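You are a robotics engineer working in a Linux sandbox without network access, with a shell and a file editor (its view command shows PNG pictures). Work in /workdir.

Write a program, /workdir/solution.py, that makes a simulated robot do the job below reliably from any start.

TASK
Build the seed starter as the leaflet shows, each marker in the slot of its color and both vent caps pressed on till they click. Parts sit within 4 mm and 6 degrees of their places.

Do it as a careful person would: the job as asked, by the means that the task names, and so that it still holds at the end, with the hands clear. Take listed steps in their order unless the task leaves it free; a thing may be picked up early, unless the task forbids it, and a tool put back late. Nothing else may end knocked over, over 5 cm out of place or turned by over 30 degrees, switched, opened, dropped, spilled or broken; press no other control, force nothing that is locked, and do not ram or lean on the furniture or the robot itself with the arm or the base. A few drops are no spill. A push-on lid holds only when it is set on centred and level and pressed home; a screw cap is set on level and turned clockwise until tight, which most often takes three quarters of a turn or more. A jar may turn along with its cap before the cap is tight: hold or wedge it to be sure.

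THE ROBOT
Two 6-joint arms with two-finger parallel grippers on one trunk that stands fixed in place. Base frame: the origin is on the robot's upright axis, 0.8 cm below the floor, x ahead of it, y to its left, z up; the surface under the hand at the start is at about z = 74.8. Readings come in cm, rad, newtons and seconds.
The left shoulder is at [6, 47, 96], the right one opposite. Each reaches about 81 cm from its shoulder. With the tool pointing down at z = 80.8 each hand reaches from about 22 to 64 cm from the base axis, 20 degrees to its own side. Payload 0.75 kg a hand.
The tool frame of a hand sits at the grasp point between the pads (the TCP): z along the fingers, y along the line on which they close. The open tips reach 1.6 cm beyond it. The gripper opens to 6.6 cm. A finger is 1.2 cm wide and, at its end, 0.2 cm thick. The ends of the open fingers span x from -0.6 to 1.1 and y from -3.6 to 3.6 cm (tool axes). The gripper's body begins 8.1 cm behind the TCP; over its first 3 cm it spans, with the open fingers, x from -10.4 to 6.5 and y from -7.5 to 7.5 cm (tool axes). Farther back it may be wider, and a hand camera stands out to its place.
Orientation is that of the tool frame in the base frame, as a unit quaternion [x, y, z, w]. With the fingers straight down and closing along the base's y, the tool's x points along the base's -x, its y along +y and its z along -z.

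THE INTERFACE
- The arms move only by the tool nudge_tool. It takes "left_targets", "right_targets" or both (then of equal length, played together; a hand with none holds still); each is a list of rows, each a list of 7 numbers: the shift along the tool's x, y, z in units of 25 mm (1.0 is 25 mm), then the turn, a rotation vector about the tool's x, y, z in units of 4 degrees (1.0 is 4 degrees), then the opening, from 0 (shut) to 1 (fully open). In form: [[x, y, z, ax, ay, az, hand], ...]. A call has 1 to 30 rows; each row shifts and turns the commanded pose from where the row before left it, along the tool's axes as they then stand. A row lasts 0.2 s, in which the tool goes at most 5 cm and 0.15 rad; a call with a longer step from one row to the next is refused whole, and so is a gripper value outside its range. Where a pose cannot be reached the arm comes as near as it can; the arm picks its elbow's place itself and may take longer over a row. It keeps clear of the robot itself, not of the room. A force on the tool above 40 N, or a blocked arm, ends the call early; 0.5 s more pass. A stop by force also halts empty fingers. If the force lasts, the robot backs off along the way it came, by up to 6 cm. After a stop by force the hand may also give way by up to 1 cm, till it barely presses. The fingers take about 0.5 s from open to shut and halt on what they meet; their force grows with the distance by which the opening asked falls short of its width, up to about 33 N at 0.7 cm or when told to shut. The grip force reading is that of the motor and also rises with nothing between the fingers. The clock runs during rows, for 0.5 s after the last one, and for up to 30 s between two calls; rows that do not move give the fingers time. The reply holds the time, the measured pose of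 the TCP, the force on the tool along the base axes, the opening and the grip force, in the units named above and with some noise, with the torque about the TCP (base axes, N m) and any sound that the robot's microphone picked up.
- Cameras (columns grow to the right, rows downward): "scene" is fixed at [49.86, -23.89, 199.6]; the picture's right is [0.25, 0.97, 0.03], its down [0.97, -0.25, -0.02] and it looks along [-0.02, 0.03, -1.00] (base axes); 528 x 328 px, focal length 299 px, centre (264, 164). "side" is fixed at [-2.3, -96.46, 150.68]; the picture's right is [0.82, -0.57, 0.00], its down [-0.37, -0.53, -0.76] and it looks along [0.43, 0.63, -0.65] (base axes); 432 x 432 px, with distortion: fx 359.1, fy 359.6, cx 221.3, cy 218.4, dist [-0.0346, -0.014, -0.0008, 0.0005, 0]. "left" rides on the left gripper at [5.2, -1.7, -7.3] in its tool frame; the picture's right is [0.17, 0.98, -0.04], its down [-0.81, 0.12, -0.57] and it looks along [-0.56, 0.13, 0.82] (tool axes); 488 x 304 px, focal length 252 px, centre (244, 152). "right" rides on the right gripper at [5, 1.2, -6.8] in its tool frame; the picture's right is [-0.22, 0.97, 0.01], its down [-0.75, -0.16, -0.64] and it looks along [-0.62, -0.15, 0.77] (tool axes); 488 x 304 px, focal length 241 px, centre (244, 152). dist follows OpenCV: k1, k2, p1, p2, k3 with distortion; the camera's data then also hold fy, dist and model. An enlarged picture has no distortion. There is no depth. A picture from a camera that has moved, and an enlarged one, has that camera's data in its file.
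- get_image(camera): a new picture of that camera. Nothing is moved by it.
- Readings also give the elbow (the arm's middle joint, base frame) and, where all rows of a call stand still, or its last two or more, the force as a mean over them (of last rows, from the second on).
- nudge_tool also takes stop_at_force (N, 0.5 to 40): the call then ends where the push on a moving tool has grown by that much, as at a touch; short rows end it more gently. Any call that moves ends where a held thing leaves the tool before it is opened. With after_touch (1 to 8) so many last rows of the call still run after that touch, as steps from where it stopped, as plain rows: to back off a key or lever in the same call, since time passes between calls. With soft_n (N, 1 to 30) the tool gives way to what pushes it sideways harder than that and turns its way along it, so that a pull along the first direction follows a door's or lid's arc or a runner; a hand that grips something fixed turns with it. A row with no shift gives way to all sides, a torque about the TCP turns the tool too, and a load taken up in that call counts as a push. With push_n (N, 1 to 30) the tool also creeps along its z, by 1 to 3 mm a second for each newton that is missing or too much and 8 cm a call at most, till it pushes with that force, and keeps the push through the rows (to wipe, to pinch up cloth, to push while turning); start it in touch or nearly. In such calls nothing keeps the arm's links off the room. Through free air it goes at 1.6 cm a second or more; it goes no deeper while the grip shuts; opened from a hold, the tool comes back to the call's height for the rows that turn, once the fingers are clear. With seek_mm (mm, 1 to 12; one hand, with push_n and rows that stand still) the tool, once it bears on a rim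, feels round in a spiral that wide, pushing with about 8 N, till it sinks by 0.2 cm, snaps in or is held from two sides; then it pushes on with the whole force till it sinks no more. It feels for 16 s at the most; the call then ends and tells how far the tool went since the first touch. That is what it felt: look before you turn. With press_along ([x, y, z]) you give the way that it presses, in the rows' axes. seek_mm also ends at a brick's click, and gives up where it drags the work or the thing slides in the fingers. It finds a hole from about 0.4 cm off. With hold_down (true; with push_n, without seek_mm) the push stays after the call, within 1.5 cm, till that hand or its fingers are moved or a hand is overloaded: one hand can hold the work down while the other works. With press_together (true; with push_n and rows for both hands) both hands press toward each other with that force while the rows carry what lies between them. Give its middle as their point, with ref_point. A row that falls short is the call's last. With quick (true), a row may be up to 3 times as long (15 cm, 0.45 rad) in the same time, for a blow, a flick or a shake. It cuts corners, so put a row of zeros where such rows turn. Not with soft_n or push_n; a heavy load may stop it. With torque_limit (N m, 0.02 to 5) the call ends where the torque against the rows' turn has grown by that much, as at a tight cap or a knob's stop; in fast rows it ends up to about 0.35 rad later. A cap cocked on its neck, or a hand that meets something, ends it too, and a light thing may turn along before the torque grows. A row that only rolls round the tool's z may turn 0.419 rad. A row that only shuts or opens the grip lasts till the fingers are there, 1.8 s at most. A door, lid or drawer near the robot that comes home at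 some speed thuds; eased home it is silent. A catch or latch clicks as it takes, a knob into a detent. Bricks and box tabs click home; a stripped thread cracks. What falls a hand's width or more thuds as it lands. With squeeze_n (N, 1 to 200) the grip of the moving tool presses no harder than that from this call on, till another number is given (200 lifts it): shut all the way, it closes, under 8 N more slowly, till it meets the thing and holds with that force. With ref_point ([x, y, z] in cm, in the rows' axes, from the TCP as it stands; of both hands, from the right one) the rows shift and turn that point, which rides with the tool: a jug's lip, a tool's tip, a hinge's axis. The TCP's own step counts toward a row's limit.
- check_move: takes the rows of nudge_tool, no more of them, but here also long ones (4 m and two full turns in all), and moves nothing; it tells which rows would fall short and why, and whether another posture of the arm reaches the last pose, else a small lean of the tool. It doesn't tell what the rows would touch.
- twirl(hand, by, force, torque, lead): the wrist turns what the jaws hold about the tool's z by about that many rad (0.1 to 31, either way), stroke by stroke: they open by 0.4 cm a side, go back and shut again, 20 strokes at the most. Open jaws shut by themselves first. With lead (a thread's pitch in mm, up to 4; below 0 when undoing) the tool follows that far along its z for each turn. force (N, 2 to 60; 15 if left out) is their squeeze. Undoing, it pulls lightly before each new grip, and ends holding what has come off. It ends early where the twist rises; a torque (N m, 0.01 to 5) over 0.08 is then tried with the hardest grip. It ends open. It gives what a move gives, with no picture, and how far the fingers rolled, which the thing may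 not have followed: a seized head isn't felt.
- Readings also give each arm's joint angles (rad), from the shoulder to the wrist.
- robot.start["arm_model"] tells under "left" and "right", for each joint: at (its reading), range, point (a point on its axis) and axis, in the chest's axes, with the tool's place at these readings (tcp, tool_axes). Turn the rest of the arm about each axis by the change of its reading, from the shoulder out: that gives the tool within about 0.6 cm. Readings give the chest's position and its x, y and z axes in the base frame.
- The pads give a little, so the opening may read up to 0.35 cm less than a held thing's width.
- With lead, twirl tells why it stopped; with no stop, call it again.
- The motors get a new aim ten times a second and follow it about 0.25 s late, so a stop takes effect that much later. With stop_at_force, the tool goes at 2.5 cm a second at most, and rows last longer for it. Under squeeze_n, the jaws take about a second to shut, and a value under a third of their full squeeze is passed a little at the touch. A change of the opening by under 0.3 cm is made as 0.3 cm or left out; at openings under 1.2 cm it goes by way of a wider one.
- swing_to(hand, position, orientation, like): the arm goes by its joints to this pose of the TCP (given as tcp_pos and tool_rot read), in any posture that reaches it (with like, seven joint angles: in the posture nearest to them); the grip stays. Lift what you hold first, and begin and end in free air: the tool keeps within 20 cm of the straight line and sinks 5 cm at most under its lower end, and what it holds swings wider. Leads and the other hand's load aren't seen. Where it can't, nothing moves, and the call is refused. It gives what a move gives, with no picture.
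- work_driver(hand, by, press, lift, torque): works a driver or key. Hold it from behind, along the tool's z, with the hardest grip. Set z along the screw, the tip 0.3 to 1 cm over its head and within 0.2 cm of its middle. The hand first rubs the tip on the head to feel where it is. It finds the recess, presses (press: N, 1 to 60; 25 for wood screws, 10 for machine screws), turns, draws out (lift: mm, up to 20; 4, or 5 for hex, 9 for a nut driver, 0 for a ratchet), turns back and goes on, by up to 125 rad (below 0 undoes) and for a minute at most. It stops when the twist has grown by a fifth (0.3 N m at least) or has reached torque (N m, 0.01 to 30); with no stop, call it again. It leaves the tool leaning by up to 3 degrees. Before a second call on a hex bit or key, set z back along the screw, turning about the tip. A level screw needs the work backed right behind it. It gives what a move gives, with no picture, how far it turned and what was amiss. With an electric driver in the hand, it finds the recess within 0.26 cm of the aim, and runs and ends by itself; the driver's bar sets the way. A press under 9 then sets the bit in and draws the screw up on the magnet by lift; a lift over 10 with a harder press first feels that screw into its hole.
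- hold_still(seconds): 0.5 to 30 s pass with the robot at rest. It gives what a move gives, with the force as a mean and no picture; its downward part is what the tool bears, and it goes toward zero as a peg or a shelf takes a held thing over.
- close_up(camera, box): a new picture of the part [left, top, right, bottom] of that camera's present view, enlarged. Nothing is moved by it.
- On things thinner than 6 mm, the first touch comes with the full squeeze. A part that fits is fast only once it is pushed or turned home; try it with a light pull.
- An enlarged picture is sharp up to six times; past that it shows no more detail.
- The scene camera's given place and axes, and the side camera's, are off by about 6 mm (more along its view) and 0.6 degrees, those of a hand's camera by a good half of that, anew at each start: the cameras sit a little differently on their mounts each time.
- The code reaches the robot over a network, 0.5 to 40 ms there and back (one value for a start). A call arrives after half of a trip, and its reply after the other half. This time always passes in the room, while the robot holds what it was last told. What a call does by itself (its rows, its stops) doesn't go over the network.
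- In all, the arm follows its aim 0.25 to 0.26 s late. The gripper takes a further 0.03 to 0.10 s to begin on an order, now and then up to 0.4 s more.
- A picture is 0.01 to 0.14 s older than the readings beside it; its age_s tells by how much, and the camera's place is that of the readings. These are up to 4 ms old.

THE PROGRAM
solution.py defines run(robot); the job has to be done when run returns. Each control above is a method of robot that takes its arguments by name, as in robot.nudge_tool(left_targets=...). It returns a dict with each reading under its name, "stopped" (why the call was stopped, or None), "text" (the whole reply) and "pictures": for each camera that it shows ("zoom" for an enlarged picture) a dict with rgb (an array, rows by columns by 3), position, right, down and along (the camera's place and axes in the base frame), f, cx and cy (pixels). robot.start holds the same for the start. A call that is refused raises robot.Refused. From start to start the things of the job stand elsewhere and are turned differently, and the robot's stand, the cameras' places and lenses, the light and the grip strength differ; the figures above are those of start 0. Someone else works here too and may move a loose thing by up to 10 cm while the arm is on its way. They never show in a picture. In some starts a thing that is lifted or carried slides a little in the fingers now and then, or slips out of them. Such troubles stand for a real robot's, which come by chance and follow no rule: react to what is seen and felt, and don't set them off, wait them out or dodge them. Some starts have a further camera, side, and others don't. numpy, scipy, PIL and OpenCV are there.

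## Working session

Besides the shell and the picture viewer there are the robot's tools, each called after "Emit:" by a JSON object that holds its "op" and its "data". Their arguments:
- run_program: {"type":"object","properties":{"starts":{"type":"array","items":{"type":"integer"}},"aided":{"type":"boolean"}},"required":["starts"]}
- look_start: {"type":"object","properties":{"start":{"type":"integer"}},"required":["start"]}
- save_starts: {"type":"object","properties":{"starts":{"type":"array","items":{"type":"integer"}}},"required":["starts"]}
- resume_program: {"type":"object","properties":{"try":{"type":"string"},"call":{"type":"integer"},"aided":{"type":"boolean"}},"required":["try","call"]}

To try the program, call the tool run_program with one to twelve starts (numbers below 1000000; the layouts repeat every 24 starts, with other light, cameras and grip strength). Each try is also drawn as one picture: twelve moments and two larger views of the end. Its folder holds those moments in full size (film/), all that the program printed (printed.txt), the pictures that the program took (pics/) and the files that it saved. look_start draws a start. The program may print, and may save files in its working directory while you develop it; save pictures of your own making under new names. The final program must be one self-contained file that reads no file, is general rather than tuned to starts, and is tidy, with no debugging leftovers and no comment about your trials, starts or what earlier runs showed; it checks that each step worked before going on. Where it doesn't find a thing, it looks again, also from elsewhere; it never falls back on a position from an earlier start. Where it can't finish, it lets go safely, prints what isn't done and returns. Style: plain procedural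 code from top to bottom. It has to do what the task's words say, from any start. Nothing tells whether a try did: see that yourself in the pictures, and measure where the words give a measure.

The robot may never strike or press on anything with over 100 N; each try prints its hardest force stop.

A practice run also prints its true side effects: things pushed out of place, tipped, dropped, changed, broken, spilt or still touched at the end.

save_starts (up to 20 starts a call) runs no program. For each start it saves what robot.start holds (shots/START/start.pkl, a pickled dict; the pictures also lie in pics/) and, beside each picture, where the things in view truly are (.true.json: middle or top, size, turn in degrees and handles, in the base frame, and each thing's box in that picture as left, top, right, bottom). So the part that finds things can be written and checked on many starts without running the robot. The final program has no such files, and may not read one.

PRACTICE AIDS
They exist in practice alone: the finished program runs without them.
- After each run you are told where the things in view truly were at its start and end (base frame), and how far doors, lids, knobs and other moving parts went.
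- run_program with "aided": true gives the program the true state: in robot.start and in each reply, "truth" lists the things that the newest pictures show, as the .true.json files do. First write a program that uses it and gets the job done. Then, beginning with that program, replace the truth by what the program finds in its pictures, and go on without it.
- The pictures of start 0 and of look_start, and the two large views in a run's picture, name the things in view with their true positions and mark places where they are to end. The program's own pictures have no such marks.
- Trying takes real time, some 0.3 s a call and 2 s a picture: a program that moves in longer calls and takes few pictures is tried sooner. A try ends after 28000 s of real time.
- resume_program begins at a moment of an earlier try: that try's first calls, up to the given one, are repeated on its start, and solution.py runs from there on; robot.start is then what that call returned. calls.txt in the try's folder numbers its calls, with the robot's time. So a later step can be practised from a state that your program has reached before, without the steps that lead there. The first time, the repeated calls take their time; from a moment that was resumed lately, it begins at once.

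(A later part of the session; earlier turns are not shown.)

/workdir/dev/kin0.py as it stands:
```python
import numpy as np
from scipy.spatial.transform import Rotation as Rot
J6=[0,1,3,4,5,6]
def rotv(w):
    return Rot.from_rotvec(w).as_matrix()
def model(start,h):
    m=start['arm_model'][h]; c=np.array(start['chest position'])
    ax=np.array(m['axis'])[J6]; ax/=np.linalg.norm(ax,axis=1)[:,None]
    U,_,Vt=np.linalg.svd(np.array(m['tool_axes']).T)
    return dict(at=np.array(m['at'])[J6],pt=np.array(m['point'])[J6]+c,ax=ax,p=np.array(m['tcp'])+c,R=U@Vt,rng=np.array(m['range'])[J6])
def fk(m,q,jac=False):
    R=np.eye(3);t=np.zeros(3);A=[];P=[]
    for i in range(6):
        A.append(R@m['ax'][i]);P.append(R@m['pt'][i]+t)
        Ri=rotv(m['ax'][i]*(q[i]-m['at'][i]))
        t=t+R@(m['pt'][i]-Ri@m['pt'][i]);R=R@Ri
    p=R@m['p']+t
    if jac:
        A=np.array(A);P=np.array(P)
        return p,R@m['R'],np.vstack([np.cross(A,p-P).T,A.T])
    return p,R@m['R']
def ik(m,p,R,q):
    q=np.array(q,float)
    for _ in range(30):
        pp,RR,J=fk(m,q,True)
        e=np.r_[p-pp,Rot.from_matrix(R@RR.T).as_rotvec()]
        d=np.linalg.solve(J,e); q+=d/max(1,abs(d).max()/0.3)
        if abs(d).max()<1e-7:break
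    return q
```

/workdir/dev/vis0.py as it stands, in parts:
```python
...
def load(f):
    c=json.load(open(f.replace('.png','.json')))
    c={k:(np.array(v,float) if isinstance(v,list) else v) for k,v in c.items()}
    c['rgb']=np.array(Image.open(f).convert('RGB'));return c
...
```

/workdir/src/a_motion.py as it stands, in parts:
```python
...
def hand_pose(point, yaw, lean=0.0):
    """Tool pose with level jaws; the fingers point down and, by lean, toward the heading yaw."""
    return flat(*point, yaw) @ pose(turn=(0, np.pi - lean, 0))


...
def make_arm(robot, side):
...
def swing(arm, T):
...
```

```bash
cd /workdir && ls -la . src dev runs && cat src/a_motion.py && cat src/z_log.py
```

```text
.:
total 48
drwxr-xr-x  8 agent agent 4096 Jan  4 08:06 .
drwxr-xr-x 22 root  root  4096 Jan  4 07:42 ..
drwxr-xr-x  2 agent agent 4096 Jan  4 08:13 dev
-rw-r--r--  1 agent agent  737 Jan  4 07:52 mont.py
drwxr-xr-x  2 agent agent 4096 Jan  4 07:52 pics
drwxr-xr-x 13 agent agent 4096 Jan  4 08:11 runs
drwxr-xr-x 32 agent agent 4096 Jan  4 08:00 shots
-rw-r--r--  1 agent agent 8321 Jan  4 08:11 solution.py
drwxr-xr-x  2 agent agent 4096 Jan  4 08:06 src
drwxr-xr-x  3 agent agent 4096 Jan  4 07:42 start0

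dev:
total 4476
drwxr-xr-x 2 agent agent    4096 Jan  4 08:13 .
drwxr-xr-x 8 agent agent    4096 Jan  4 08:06 ..
-rw-r--r-- 1 agent agent 2307117 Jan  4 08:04 V.pkl
-rw-r--r-- 1 agent agent    2343 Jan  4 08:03 an1.py
-rw-r--r-- 1 agent agent    3538 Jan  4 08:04 an2.py
-rw-r--r-- 1 agent agent    1718 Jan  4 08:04 an3.py
-rw-r--r-- 1 agent agent     760 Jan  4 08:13 an4.py
-rw-r--r-- 1 agent agent    1077 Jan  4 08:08 an5.py
-rw-r--r-- 1 agent agent    2191 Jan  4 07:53 base0.py
-rw-r--r-- 1 agent agent  735344 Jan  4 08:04 cal_005_start0.pkl
-rw-r--r-- 1 agent agent  735344 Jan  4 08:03 cal_005_start3.pkl
-rw-r--r-- 1 agent agent  735344 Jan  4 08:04 cal_005_start7.pkl
-rw-r--r-- 1 agent agent    1749 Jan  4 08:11 exp2.py
-rw-r--r-- 1 agent agent    4650 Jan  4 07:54 exp_cal.py
-rw-r--r-- 1 agent agent    2523 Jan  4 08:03 fit0.py
-rw-r--r-- 1 agent agent    1133 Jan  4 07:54 kin0.py
-rw-r--r-- 1 agent agent     246 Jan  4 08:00 tr.py
-rw-r--r-- 1 agent agent    1241 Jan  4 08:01 vis0.py

runs:
total 52
drwxr-xr-x 13 agent agent 4096 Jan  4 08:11 .
drwxr-xr-x  8 agent agent 4096 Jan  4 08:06 ..
drwxr-xr-x  4 agent agent 4096 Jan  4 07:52 003_start0
drwxr-xr-x  4 agent agent 4096 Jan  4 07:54 004_start0
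drwxr-xr-x  4 agent agent 4096 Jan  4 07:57 005_start0
drwxr-xr-x  4 agent agent 4096 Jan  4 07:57 005_start3
drwxr-xr-x  4 agent agent 4096 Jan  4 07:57 005_start7
drwxr-xr-x  4 agent agent 4096 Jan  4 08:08 007_start0
drwxr-xr-x  4 agent agent 4096 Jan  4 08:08 007_start7
drwxr-xr-x  4 agent agent 4096 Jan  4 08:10 008_start0
drwxr-xr-x  4 agent agent 4096 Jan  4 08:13 009_start0
drwxr-xr-x  4 agent agent 4096 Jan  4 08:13 009_start3
drwxr-xr-x  4 agent agent 4096 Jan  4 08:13 009_start7

src:
total 20
drwxr-xr-x 2 agent agent 4096 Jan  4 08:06 .
drwxr-xr-x 8 agent agent 4096 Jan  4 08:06 ..
-rw-r--r-- 1 agent agent 5447 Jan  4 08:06 a_motion.py
-rw-r--r-- 1 agent agent 1125 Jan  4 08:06 z_log.py
import itertools

import cv2
import numpy as np
from scipy.optimize import least_squares
from scipy.spatial.transform import Rotation

# ---------------------------------------------------------------- poses (4 x 4, cm and rad)

UP = np.array([0.0, 0.0, 1.0])


def unit(v):
    v = np.asarray(v, float)
    return v / (np.linalg.norm(v, axis=-1, keepdims=True) + 1e-12)


def wrap(angle, period=2 * np.pi):
    return (angle + period / 2) % period - period / 2


def pose(shift=(0, 0, 0), turn=(0, 0, 0)):
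    T = np.eye(4)
    T[:3, :3] = cv2.Rodrigues(np.array(turn, float))[0]
    T[:3, 3] = shift
    return T


def flat(x, y, z, yaw=0.0):
    return pose((x, y, z), (0, 0, yaw))


def inv(T):
    out = np.eye(4)
    out[:3, :3] = T[:3, :3].T
    out[:3, 3] = -T[:3, :3].T @ T[:3, 3]
    return out


def carry(T, points):
    return np.asarray(points, float) @ T[:3, :3].T + T[:3, 3]


def turn_of(T):
    return Rotation.from_matrix(T[:3, :3]).as_rotvec()


def yaw_of(T):
    """Heading of a pose, taken from its y axis, which stays level when a hand leans."""
    return np.arctan2(-T[0, 1], T[1, 1])


def raised(T, height):
    return pose((0, 0, height)) @ T


def hand_pose(point, yaw, lean=0.0):
    """Tool pose with level jaws; the fingers point down and, by lean, toward the heading yaw."""
    return flat(*point, yaw) @ pose(turn=(0, np.pi - lean, 0))


# ---------------------------------------------------------------- arms

JOINTS = [0, 1, 3, 4, 5, 6]


def make_arm(robot, side):
    start = robot.start
    model = start["arm_model"][side]
    point = np.array(model["point"])[JOINTS]
    upper = point[2] - point[1]
    azimuth = model["at"][0] * model["axis"][0][2]
    outward = np.array([np.cos(azimuth), np.sin(azimuth), 0])
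    arm = {
        "robot": robot, "side": side, "sign": round(model["axis"][0][2]),
        "shoulder": point[1] + start["chest position"],
        "links": (np.linalg.norm(upper), np.linalg.norm(point[4] - point[2]), np.linalg.norm(model["tcp"] - point[4])),
        "crook": np.arctan2(upper @ outward, upper[2]) - model["at"][1],
        "range": np.array(model["range"])[JOINTS],
        "opening": 6.6, "in_step": False,
        "play": np.array([[-6, -25, -5, -4, -3, -5], [4, 2, 10, 4, 2, 6]]) / 1000,
    }
    take_readings(arm, start)
    arm["command"] = arm["read"]
    return arm


def forward(arm, q):
    upper, fore, hand = arm["links"]
    sign = arm["sign"]
    a, b = q[1] + arm["crook"], q[1] + q[2]
    wrist = (upper * np.sin(a) + fore * np.sin(b), 0, upper * np.cos(a) + fore * np.cos(b))
    return (flat(*arm["shoulder"], sign * q[0]) @ pose(wrist, (0, b, 0)) @ flat(0, 0, 0, sign * q[3])
            @ pose(turn=(0, q[4], 0)) @ flat(0, 0, hand, sign * q[5]))


def inverse(arm, T):
    """Joint angles for a tool pose, elbow up; out of reach, the elbow comes out beyond its range."""
    upper, fore, hand = arm["links"]
    sign = arm["sign"]
    wrist = T[:3, 3] - hand * T[:3, 2] - arm["shoulder"]
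    azimuth = np.arctan2(wrist[1], wrist[0])
    bend = np.arccos(np.clip((wrist @ wrist - upper ** 2 - fore ** 2) / (2 * upper * fore), -1, 1))
    a = np.arctan2(np.hypot(*wrist[:2]), wrist[2]) - np.arctan2(fore * np.sin(bend), upper + fore * np.cos(bend))
    M = (flat(0, 0, 0, azimuth) @ pose(turn=(0, a + bend, 0)))[:3, :3].T @ T[:3, :3]
    return np.array([sign * azimuth, a - arm["crook"], bend + arm["crook"], sign * np.arctan2(M[1, 2], M[0, 2]),
                     np.arccos(np.clip(M[2, 2], -1, 1)), sign * np.arctan2(M[2, 1], -M[2, 0])])


def take_readings(arm, reply):
    side = arm["side"]
    arm["read"] = pose(reply[side + "_tcp_pos"], Rotation.from_quat(reply[side + "_tool_rot"]).as_rotvec())
    arm["q"] = inverse(arm, arm["read"])
    arm["width"] = reply[side + "_width"]
    arm["force"] = np.array(reply.get(side + "_mean force", reply[side + "_force"]))


def send(arm, poses, **options):
    """Command a run of poses, one to a row. Returns the last reply; arm["in_step"] tells if all rows ran."""
    rows, last = [], arm["command"]
    for T in poses:
        step = inv(last) @ T
        rows.append([*map(float, step[:3, 3] / 2.5), *map(float, np.degrees(turn_of(step)) / 4), arm["opening"] / 6.6])
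        last = T
    for first in range(0, len(rows), 30):
        reply = arm["robot"].nudge_tool(**{arm["side"] + "_targets": rows[first:first + 30]}, **options)
        take_readings(arm, reply)
        if reply["stopped"] or "out of reach" in reply["text"]:
            arm["command"], arm["in_step"] = arm["read"], False
            return reply
    arm["command"] = last
    return reply


def swing(arm, T):
    reply = arm["robot"].swing_to(hand=arm["side"], position=T[:3, 3].tolist(),
                                  orientation=Rotation.from_matrix(T[:3, :3]).as_quat().tolist(),
                                  like=np.insert(inverse(arm, T), 2, 0.0).tolist())
    take_readings(arm, reply)
    arm["command"], arm["in_step"] = T, True
    return reply


def joint_path(arm, goal, step=3.0, least=1):
    qa, qb = inverse(arm, arm["command"]), inverse(arm, goal)
    fine = [forward(arm, qa + (qb - qa) * t) for t in np.linspace(0, 1, 11)]
    count = max(max(np.linalg.norm((inv(A) @ B)[:3, 3]) / step, np.linalg.norm(turn_of(inv(A) @ B)) / 0.13) for A, B in zip(fine, fine[1:]))
    count = max(least, int(np.ceil(count * 10)))
    return [forward(arm, qa + (qb - qa) * (k + 1) / count) for k in range(count)]


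import pickle as _pickle, time as _time, traceback as _tb
class _Logged:
    def __init__(s, robot):
        s.r = robot; s.start = robot.start; s.Refused = robot.Refused; s.log = []; s.notes = []
    def __getattr__(s, name):
        def f(**kw):
            t = _time.time()
            try: r = getattr(s.r, name)(**kw)
            except s.Refused as e:
                s.log.append(dict(name=name, kw=kw, refused=str(e))); raise
            rec = {k: v for k, v in r.items() if k != 'pictures'}
            rec['pictures'] = {c: {a: b for a, b in p.items() if a != 'rgb'} for c, p in r.get('pictures', {}).items()}
            s.log.append(dict(name=name, kw=kw, r=rec, dt=_time.time() - t))
            return r
        return f
    def note(s, *a):
        s.notes.append((len(s.log),) + a)
_run = run
def run(robot):
    L = _Logged(robot)
    try: _run(L)
    except Exception:
        print(_tb.format_exc()[-1200:])
    finally:
        st = dict(robot.start); st['pictures'] = {c: dict(p) for c, p in st['pictures'].items()}
        _pickle.dump(dict(log=L.log, notes=L.notes, start=st), open('log.pkl', 'wb'))
```

```bash
cd /workdir && cat dev/vis0.py dev/fit0.py dev/tr.py mont.py; cat shots/0/pics/*scene.true.json | head -80; ls shots/0 shots/0/pics
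```

```text
import numpy as np,cv2,json,pickle
from PIL import Image
def load(f):
    c=json.load(open(f.replace('.png','.json')))
    c={k:(np.array(v,float) if isinstance(v,list) else v) for k,v in c.items()}
    c['rgb']=np.array(Image.open(f).convert('RGB'));return c
def proj(c,P):
    d=np.array(P,float)-c['position']; z=d@c['along']
    return np.stack([c['cx']+c['f']*(d@c['right'])/z-.5,c['cy']+c['f']*(d@c['down'])/z-.5],-1)
def ortho(c,o,ex,ey,hx,hy,res,grid=1):
    xs=np.arange(-hx,hx,1/res);ys=np.arange(hy,-hy,-1/res)
    X,Y=np.meshgrid(xs,ys);P=np.array(o)+X[...,None]*np.array(ex)+Y[...,None]*np.array(ey)
    uv=proj(c,P).astype(np.float32);im=cv2.remap(c['rgb'],uv[...,0],uv[...,1],cv2.INTER_CUBIC)
    if grid:
        g=im.copy()
        for x in range(-int(hx),int(hx)+1,grid):
            u=int(round((x+hx)*res));cv2.line(g,(u,0),(u,im.shape[0]),(255,0,255) if x%5==0 else (0,255,255),1)
        for y in range(-int(hy),int(hy)+1,grid):
            v=int(round((hy-y)*res));cv2.line(g,(0,v),(im.shape[1],v),(255,0,255) if y%5==0 else (0,255,255),1)
        im=cv2.addWeighted(im,.65,g,.35,0)
    return im
def axes(yaw,s=1):
    a=np.radians(yaw);return np.array([np.cos(a),np.sin(a),0])*s,np.array([-np.sin(a),np.cos(a),0])*s
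import numpy as np,cv2
from vis0 import *
from kin0 import *
from scipy.optimize import least_squares
def rect(a,b,z,n=1.0,cut=0,c=(0,0),N=None):
    P=[];T=[]
    for (x0,y0,x1,y1,k) in((-a+cut,-b,a-cut,-b,N[0]),(a,-b+cut,a,b-cut,N[1]),(a-cut,b,-a+cut,b,N[0]),(-a,b-cut,-a,-b+cut,N[1])):
        t=(np.arange(k)+.5)/k;L=np.hypot(x1-x0,y1-y0)
        P.append(np.c_[c[0]+x0+(x1-x0)*t,c[1]+y0+(y1-y0)*t,np.full(k,z)]);T.append(np.tile([(x1-x0)/L,(y1-y0)/L,0],(k,1)))
    return np.vstack(P),np.vstack(T)
def circ(x,y,z,r,n=24):
    a=np.arange(n)*2*np.pi/n
    return np.c_[x+r*np.cos(a),y+r*np.sin(a),np.full(n,z)],np.c_[-np.sin(a),np.cos(a),0*a]
def cam_of(c):
    U,_,Vt=np.linalg.svd(np.c_[c['right'],c['down'],c['along']]);return U@Vt,np.array(c['position'])
def pr(c,R,t,P):
    d=(P-t)@R;z=np.maximum(d[:,2],.1)
    return np.c_[c['cx']-.5+c['f']*d[:,0]/z,c['cy']-.5+c['f']*d[:,1]/z]
def search(img,mask,uv,n,pol,rng):
    k=np.arange(-rng-1,rng+1.01,.5)
    S=(uv[:,None]+k[None,:,None]*n[:,None]).astype(np.float32)
    v=cv2.remap(img,S[...,0],S[...,1],cv2.INTER_LINEAR,borderMode=cv2.BORDER_REPLICATE)
    ok=cv2.remap(mask,S[...,0],S[...,1],cv2.INTER_NEAREST)
    g=np.zeros_like(v);g[:,2:-2]=(v[:,4:]-v[:,:-4])*pol[:,None]
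    g*=ok
    i=np.argmax(g*np.exp(-.5*(k/rng)**2),1).clip(1,len(k)-2);r=np.arange(len(uv))
    a,b,c=g[r,i-1],g[r,i],g[r,i+1]
    off=k[i]+.5*np.clip(.5*(a-c)/np.minimum(a-2*b+c,-1e-6),-1,1)
    return off,b*(ok[:,len(k)//2]>0)
def fit(c,img,mask,R,t,P,T,pol,ranges,thr=.15,vis=None):
    for rng in ranges:
        uv=pr(c,R,t,P);d=pr(c,R,t,P+.01*T)-uv;d/=np.linalg.norm(d,axis=1)[:,None]+1e-12;n=np.c_[-d[:,1],d[:,0]]
        off,g=search(img,mask,uv,n,pol,rng);ok=g>thr
        if vis is not None: ok&=vis(t)
        if ok.sum()<10:return None
        tgt=uv+off[:,None]*n
        f=lambda x:np.r_[((pr(c,rotv(x[:3])@R,t+x[3:],P[ok])-tgt[ok])*n[ok]).sum(1),x[3:]*.1*rng,x[:3]]
        s=least_squares(f,np.zeros(6),loss='cauchy',f_scale=max(.4,rng/6),max_nfev=15)
        R=rotv(s.x[:3])@R;t=t+s.x[3:]
    return R,t,ok,tgt,n,s.fun[:-6]
def resmodel(g):
    parts=[(rect(g['ma'],g['mb'],.32,N=(30,24)),-1),(rect(g['a'],g['b'],g['h'],cut=1.2,N=(30,24)),1)]
    for sx in(1,-1):
        for sy in(1,-1): parts.append((circ(sx*g['sx'],sy*g['sy'],g['sh'],g['sr']),1))
    return np.vstack([p[0][0] for p in parts]),np.vstack([p[0][1] for p in parts]),np.concatenate([np.full(len(p[0][0]),p[1]) for p in parts]),np.concatenate([np.full(len(p[0][0]),min(i,2)) for i,p in enumerate(parts)])
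import json,glob
def truth(s):
    seen={}
    for f in sorted(glob.glob(f'/workdir/shots/{s}/pics/*.true.json')):
        for t in json.load(open(f))['things']:
            t.pop('box',None); seen[json.dumps(t)]=t
    return list(seen.values())
import sys
from PIL import Image, ImageDraw
def mont(files,out,cols=3,scale=1):
    ims=[Image.open(f).convert('RGB') if isinstance(f,str) else Image.fromarray(f) for f in files]
    ims=[i.resize((int(i.width*scale),int(i.height*scale)),Image.LANCZOS) for i in ims]
    w=max(i.width for i in ims);h=max(i.height for i in ims)
    M=Image.new('RGB',(w*min(cols,len(ims)),h*((len(ims)+cols-1)//cols)))
    for k,i in enumerate(ims):
        M.paste(i,((k%cols)*w,(k//cols)*h))
        if isinstance(files[k],str):
            ImageDraw.Draw(M).text(((k%cols)*w+2,(k//cols)*h+2),files[k].split('/')[-1][:-4],fill=(255,0,255))
    M.save(out)
if __name__=='__main__':
    mont(sys.argv[4:],sys.argv[1],int(sys.argv[2]),float(sys.argv[3]))
{"time_s": 0.0, "things": [{"name": "water reservoir", "centre": [50.7, -18.1, 76.4], "size": [26.7, 19.5, 3.1], "yaw": 83.0, "tilt": 0, "foot_top_z": [74.8, 77.9], "box": [236, 139, 307, 195]}, {"name": "deck leg", "centre": [49.6, -38.1, 77.5], "size": [1.4, 1.4, 5.3], "yaw": 176.0, "tilt": 0, "foot_top_z": [74.8, 80.2]}, {"name": "deck leg", "centre": [30.3, -63.7, 77.5], "size": [1.4, 1.4, 5.3], "yaw": -38.0, "tilt": 0, "foot_top_z": [74.8, 80.2]}, {"name": "deck leg", "centre": [20.7, -38.3, 77.5], "size": [1.4, 1.4, 5.3], "yaw": -16.0, "tilt": 0, "foot_top_z": [74.8, 80.2]}, {"name": "deck leg", "centre": [32.1, -26.0, 77.5], "size": [1.4, 1.4, 5.3], "yaw": -179.0, "tilt": 0, "foot_top_z": [74.8, 80.2]}, {"name": "pot deck", "centre": [66.4, 16.3, 76.2], "size": [25.7, 18.5, 2.7], "yaw": -112.0, "tilt":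 0, "foot_top_z": [74.8, 77.5], "box": [327, 157, 394, 209]}, {"name": "sown pot", "centre": [30.2, -6.6, 78.0], "size": [5.1, 5.1, 6.4], "yaw": 16.0, "tilt": 0, "foot_top_z": [74.8, 81.2], "box": [280, 103, 294, 117]}, {"name": "tomato marker", "centre": [27.5, -47.6, 78.5], "size": [3.1, 0.3, 5.8], "yaw": -90.0, "tilt": 3, "foot_top_z": [75.6, 81.4]}, {"name": "sown pot", "centre": [51.8, 29.6, 78.0], "size": [5.1, 5.1, 6.4], "yaw": 41.0, "tilt": 0, "foot_top_z": [74.8, 81.2], "box": [378, 133, 395, 146]}, {"name": "squash marker", "centre": [27.4, -34.6, 78.5], "size": [3.1, 0.3, 5.8], "yaw": -90.0, "tilt": 3, "foot_top_z": [75.6, 81.4]}, {"name": "sown pot", "centre": [38.5, 0.7, 78.0], "size": [5.1, 5.1, 6.4], "yaw": 3.0, "tilt": 0, "foot_top_z": [74.8, 81.2], "box": [303, 119, 317, 132]}, {"name": "basil marker", "centre": [27.2, -56.2, 78.5], "size": [3.1, 0.3, 5.8], "yaw": -90.0, "tilt": 3, "foot_top_z": [75.6, 81.4]}, {"name": "sown pot", "centre": [29.8, -17.4, 78.0], "size": [5.1, 5.1, 6.4], "yaw": -32.0, "tilt": 0, "foot_top_z": [74.8, 81.2], "box": [254, 109, 267, 121]}, {"name": "carrot marker", "centre": [27.5, -39.0, 78.5], "size": [3.1, 0.3, 5.8], "yaw": -90.0, "tilt": 3, "foot_top_z": [75.6, 81.4]}, {"name": "sown pot", "centre": [43.5, 18.4, 78.0], "size": [5.1, 5.1, 6.4], "yaw": 70.0, "tilt": 0, "foot_top_z": [74.8, 81.2], "box": [348, 120, 363, 134]}, {"name": "radish marker", "centre": [27.2, -51.9, 78.5], "size": [3.1, 0.3, 5.8], "yaw": -90.0, "tilt": 3, "foot_top_z": [75.6, 81.4]}]}shots/0:
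pics
start.pkl

shots/0/pics:
000_left.json
000_left.png
000_left.true.json
000_right.json
000_right.png
000_right.true.json
000_scene.json
000_scene.png
000_scene.true.json
000_side.json
000_side.png
000_side.true.json
```

View /workdir/start0/pics/000_scene.png

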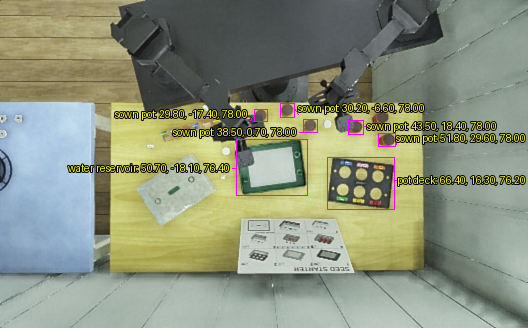

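View /workdir/start0/pics/000_side.png

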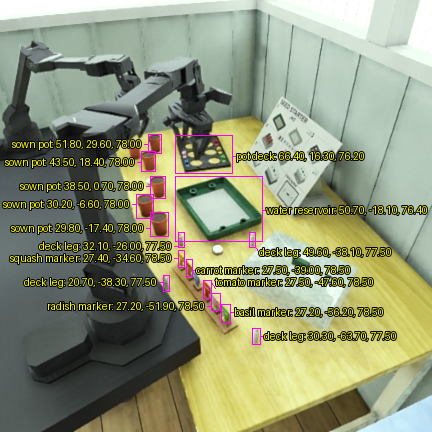

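```bash
cd /workdir && ls runs/003_start0/pics runs/004_start0/pics | head -80; python3 - <<'E'
import glob,json
from PIL import Image
for f in sorted(glob.glob('runs/00[34]_start0/pics/*zoom*.png')):
    print(f,Image.open(f).size,json.load(open(f[:-3]+'json')))
E
cat dev/exp_cal.py | head -60
```

```text
runs/003_start0/pics:
000_left.json
000_left.png
000_right.json
000_right.png
000_scene.json
000_scene.png
000_side.json
000_side.png
001_zoom.json
001_zoom.png
002_zoom.json
002_zoom.png
003_zoom.json
003_zoom.png
004_zoom.json
004_zoom.png
005_zoom.json
005_zoom.png
006_zoom.json
006_zoom.png
007_zoom.json
007_zoom.png
008_zoom.json
008_zoom.png
009_zoom.json
009_zoom.png
010_zoom.json
010_zoom.png
011_zoom.json
011_zoom.png
012_zoom.json
012_zoom.png
013_zoom.json
013_zoom.png
014_zoom.json
014_zoom.png
015_zoom.json
015_zoom.png
016_zoom.json
016_zoom.png
017_zoom.json
017_zoom.png
018_zoom.json
018_zoom.png

runs/004_start0/pics:
000_left.json
000_left.png
000_right.json
000_right.png
000_scene.json
000_scene.png
000_side.json
000_side.png
004_right.json
004_right.png
runs/003_start0/pics/001_zoom.png (528, 328) {'position': [49.86, -23.89, 199.6], 'right': [0.2473, 0.9686, 0.0262], 'down': [0.9688, -0.2468, -0.0231], 'along': [-0.0159, 0.0311, -0.9994], 'f': 1195.4, 'cx': 136.0, 'cy': -164.0, 'age_s': 0.054}
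runs/003_start0/pics/002_zoom.png (528, 328) {'position': [49.86, -23.89, 199.6], 'right': [0.2473, 0.9686, 0.0262], 'down': [0.9688, -0.2468, -0.0231], 'along': [-0.0159, 0.0311, -0.9994], 'f': 2178.3, 'cx': 220.3, 'cy': -335.3, 'age_s': 0.051}
runs/003_start0/pics/003_zoom.png (528, 328) {'position': [49.86, -23.89, 199.6], 'right': [0.2473, 0.9686, 0.0262], 'down': [0.9688, -0.2468, -0.0231], 'along': [-0.0159, 0.0311, -0.9994], 'f': 2178.3, 'cx': -144.2, 'cy': -335.3, 'age_s': 0.047}
runs/003_start0/pics/004_zoom.png (528, 328) {'position': [49.86, -23.89, 199.6], 'right': [0.2473, 0.9686, 0.0262], 'down': [0.9688, -0.2468, -0.0231], 'along': [-0.0159, 0.0311, -0.9994], 'f': 2178.3, 'cx': 220.3, 'cy': -517.5, 'age_s': 0.054}
runs/003_start0/pics/005_zoom.png (528, 328) {'position': [49.86, -23.89, 199.6], 'right': [0.2473, 0.9686, 0.0262], 'down': [0.9688, -0.2468, -0.0231], 'along': [-0.0159, 0.0311, -0.9994], 'f': 2178.3, 'cx': -144.2, 'cy': -517.5, 'age_s': 0.051}
runs/003_start0/pics/006_zoom.png (528, 328) {'position': [49.86, -23.89, 199.6], 'right': [0.2473, 0.9686, 0.0262], 'down': [0.9688, -0.2468, -0.0231], 'along': [-0.0159, 0.0311, -0.9994], 'f': 1508.1, 'cx': 223.6, 'cy': 146.3, 'age_s': 0.047}
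runs/003_start0/pics/007_zoom.png (528, 328) {'position': [49.86, -23.89, 199.6], 'right': [0.2473, 0.9686, 0.0262], 'down': [0.9688, -0.2468, -0.0231], 'along': [-0.0159, 0.0311, -0.9994], 'f': 1508.1, 'cx': -240.6, 'cy': 70.6, 'age_s': 0.044}
runs/003_start0/pics/008_zoom.png (528, 328) {'position': [49.86, -23.89, 199.6], 'right': [0.2473, 0.9686, 0.0262], 'down': [0.9688, -0.2468, -0.0231], 'along': [-0.0159, 0.0311, -0.9994], 'f': 1225.3, 'cx': 618.6, 'cy': 57.4, 'age_s': 0.051}
runs/003_start0/pics/009_zoom.png (432, 432) {'position': [-2.3, -96.46, 150.68], 'right': [0.823, -0.5681, 0.0], 'down': [-0.3669, -0.5316, -0.7634], 'along': [0.4336, 0.6283, -0.6459], 'f': 1282.8, 'cx': -49.3, 'cy': 461.8, 'age_s': 0.054}
runs/003_start0/pics/010_zoom.png (432, 432) {'position': [-2.3, -96.46, 150.68], 'right': [0.823, -0.5681, 0.0], 'down': [-0.3669, -0.5316, -0.7634], 'along': [0.4336, 0.6283, -0.6459], 'f': 1233.3, 'cx': 237.9, 'cy': -22.7, 'age_s': 0.051}
runs/003_start0/pics/011_zoom.png (432, 432) {'position': [-2.3, -96.46, 150.68], 'right': [0.823, -0.5681, 0.0], 'down': [-0.3669, -0.5316, -0.7634], 'along': [0.4336, 0.6283, -0.6459], 'f': 1548.1, 'cx': 221.6, 'cy': 262.8, 'age_s': 0.047}
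runs/003_start0/pics/012_zoom.png (432, 432) {'position': [-2.3, -96.46, 150.68], 'right': [0.823, -0.5681, 0.0], 'down': [-0.3669, -0.5316, -0.7634], 'along': [0.4336, 0.6283, -0.6459], 'f': 1931.1, 'cx': 331.0, 'cy': 584.1, 'age_s': 0.044}
runs/003_start0/pics/013_zoom.png (432, 432) {'position': [-2.3, -96.46, 150.68], 'right': [0.823, -0.5681, 0.0], 'down': [-0.3669, -0.5316, -0.7634], 'along': [0.4336, 0.6283, -0.6459], 'f': 1288.3, 'cx': 454.8, 'cy': 336.1, 'age_s': 0.041}
runs/003_start0/pics/014_zoom.png (432, 432) {'position': [-2.3, -96.46, 150.68], 'right': [0.823, -0.5681, 0.0], 'down': [-0.3669, -0.5316, -0.7634], 'along': [0.4336, 0.6283, -0.6459], 'f': 1279.2, 'cx': -49.0, 'cy': 3.4, 'age_s': 0.047}
runs/003_start0/pics/015_zoom.png (488, 304) {'position': [29.85, 3.06, 107.13], 'right': [-0.165, 0.9842, 0.0633], 'down': [0.8244, 0.1024, 0.5567], 'along': [0.5414, 0.1441, -0.8283], 'f': 638.6, 'cx': 209.8, 'cy': 30.4, 'age_s': 0.052}
runs/003_start0/pics/016_zoom.png (488, 304) {'position': [32.58, -25.24, 112.92], 'right': [0.219, 0.9753, -0.0279], 'down': [0.7607, -0.1528, 0.6309], 'along': [0.611, -0.1594, -0.7754], 'f': 488.5, 'cx': 74.8, 'cy': 308.1, 'age_s': 0.045}
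runs/003_start0/pics/017_zoom.png (488, 304) {'position': [32.58, -25.24, 112.92], 'right': [0.219, 0.9753, -0.0279], 'down': [0.7607, -0.1528, 0.6309], 'along': [0.611, -0.1594, -0.7754], 'f': 444.1, 'cx': 449.6, 'cy': 215.6, 'age_s': 0.041}
runs/003_start0/pics/018_zoom.png (488, 304) {'position': [32.58, -25.24, 112.92], 'right': [0.2191, 0.9753, -0.0278], 'down': [0.7606, -0.1529, 0.631], 'along': [0.6111, -0.1594, -0.7753], 'f': 546.9, 'cx': 60.2, 'cy': -40.8, 'age_s': 0.048}
import numpy as np, time, pickle
from scipy.spatial.transform import Rotation as Rot
LOG=[]
ST={}
def call(robot,name,**kw):
    t=time.time()
    r=getattr(robot,name)(**kw)
    rec={k:v for k,v in r.items() if k!='pictures'}
    rec['pics']={c:{a:b for a,b in p.items()} for c,p in r.get('pictures',{}).items()} if name in('get_image','close_up') else list(r.get('pictures',{}).keys())
    LOG.append(dict(name=name,kw=kw,r=rec,dt=time.time()-t,cmd={h:(ST[h][0].copy(),ST[h][1].copy()) for h in('left','right')},tag=ST.get('tag')))
    if 'left_tcp_pos' in r: ST['last']=r
    return r
def init(robot):
    s=robot.start; ST['last']=s
    for h in('left','right'):
        ST[h]=[np.array(s[h+'_tcp_pos'],float),Rot.from_quat(s[h+'_tool_rot']).as_matrix(),1.0]
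def meas(h):
    s=ST['last']; return np.array(s[h+'_tcp_pos'],float),Rot.from_quat(s[h+'_tool_rot']).as_matrix()
def down(yaw=0,pitch=0,roll=0):
    return Rot.from_euler('z',yaw,degrees=True).as_matrix()@np.diag([-1.,1,-1])@Rot.from_euler('yx',[pitch,roll],degrees=True).as_matrix()
def rows_to(h,p,R,g=None,step=3.0,rstep=0.14,still=0):
    p0,R0,g0=ST[h]; p=np.array(p,float)
    if g is None: g=g0
    w=Rot.from_matrix(R0.T@R).as_rotvec()
    n=int(max(1,np.ceil(np.linalg.norm(p-p0)/step),np.ceil(np.linalg.norm(w)/rstep)))
    rows=[];Rc=R0
    for i in range(n):
        rows.append([*(Rc.T@(p-p0)/n/2.5),*(np.degrees(w)/n/4),g]); Rc=Rc@Rot.from_rotvec(w/n).as_matrix()
    ST[h]=[p,R,g]
    return [[float(x) for x in r] for r in rows]+[[0,0,0,0,0,0,g]]*still
def go(robot,h,p,R=None,g=None,step=3.0,still=0,**kw):
    if R is None: R=ST[h][1]
    rows=rows_to(h,p,R,g,step,still=still)
    for i in range(0,len(rows),30):
        r=call(robot,'nudge_tool',**{h+'_targets':rows[i:i+30]},**kw)
        if r['stopped']: print('STOPPED',r['stopped'])
    return r
def show(h,txt=''):
    p,R=meas(h); s=ST['last']
    print(txt,h,'t',s['clock'],'cmd',np.round(ST[h][0],2),'err',np.round(p-ST[h][0],2),np.round(np.degrees(Rot.from_matrix(R@ST[h][1].T).as_rotvec()),2),'F',s[h+'_force'],'w',s[h+'_width'],'dt %.2f'%LOG[-1]['dt'])
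def save(robot):
    pickle.dump(dict(log=LOG,start=dict(robot.start)),open('log.pkl','wb'))
def proj(c,P):
    d=np.array(P,float)-c['position']; z=d@c['along']
    return np.array([c['cx']+c['f']*(d@c['right'])/z,c['cy']+c['f']*(d@c['down'])/z]),z
def zoom(robot,cam,P,k=6):
    c=robot.start['pictures'][cam]; (u,v),_=proj(c,P); H,W=c['rgb'].shape[:2]
    return call(robot,'close_up',camera=cam,box=[u-W/k/2,v-H/k/2,u+W/k/2,v+H/k/2])
def run(robot):
    init(robot)
    rng=np.random.default_rng(0)
    try:
        T=robot.start['truth']; res=T[0]; c=np.array(res['centre']); z0=res['foot_top_z'][0]
        park={'left':([25,62,108],down(0)),'right':([25,-62,108],down(0))}
        for h in park: go(robot,h,*park[h])
        ST['tag']='fixed'
        call(robot,'get_image',camera='scene')
        for t in T:
            if t['name'] in('water reservoir','pot deck'):
                zoom(robot,'scene',t['centre'],3.5); zoom(robot,'side',t['centre'],4.5)
```

```bash
cd /workdir && cat > dev/exp3.py <<'E'

def proj(c,P):
    d=np.array(P,float)-c['position']; z=d@np.array(c['along'])
    return np.stack([c['cx']+c['f']*(d@np.array(c['right']))/z,c['cy']+c['f']*(d@np.array(c['down']))/z],-1)
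def run(robot):
    arms={s:make_arm(robot,s) for s in('left','right')}
    for s,a in arms.items():
        sg=1 if s=='left' else -1
        swing(a,hand_pose((6,22*sg,102),-sg*np.pi/2))
    c=robot.get_image(camera='scene')['pictures']['scene']
    H,W=c['rgb'].shape[:2]
    k=10/(c['f']/(c['position'][2]-75))
    X,Y=np.meshgrid(np.arange(14,80,2.),np.arange(-84,60,2.))
    uv=proj(c,np.c_[X.ravel(),Y.ravel(),np.full(X.size,75)])
    uv=uv[(uv>0).all(1)&(uv<[W,H]).all(1)]
    lo=uv.min(0);size=np.array([W,H])/k
    cells=np.unique(((uv-lo)//(size*.98)).astype(int),axis=0)
    for cell in cells:
        a=np.minimum(lo+cell*size*.98,[W,H]-size)
        robot.close_up(camera='scene',box=[*map(float,a),*map(float,a+size)])
    if 'side' in robot.start['pictures']: robot.get_image(camera='side')
    print(len(cells),W,H,round(k,1))
E
cat src/a_motion.py dev/exp3.py src/z_log.py > solution.py; grep -n "park\|102" dev/exp2.py
```

```text
6:        send(a,joint_path(a,hand_pose((6,-a['sign']*22,102),a['sign']*np.pi/2)))
30:        send(a,joint_path(a,hand_pose((6,-a['sign']*22,102),a['sign']*np.pi/2)))
```

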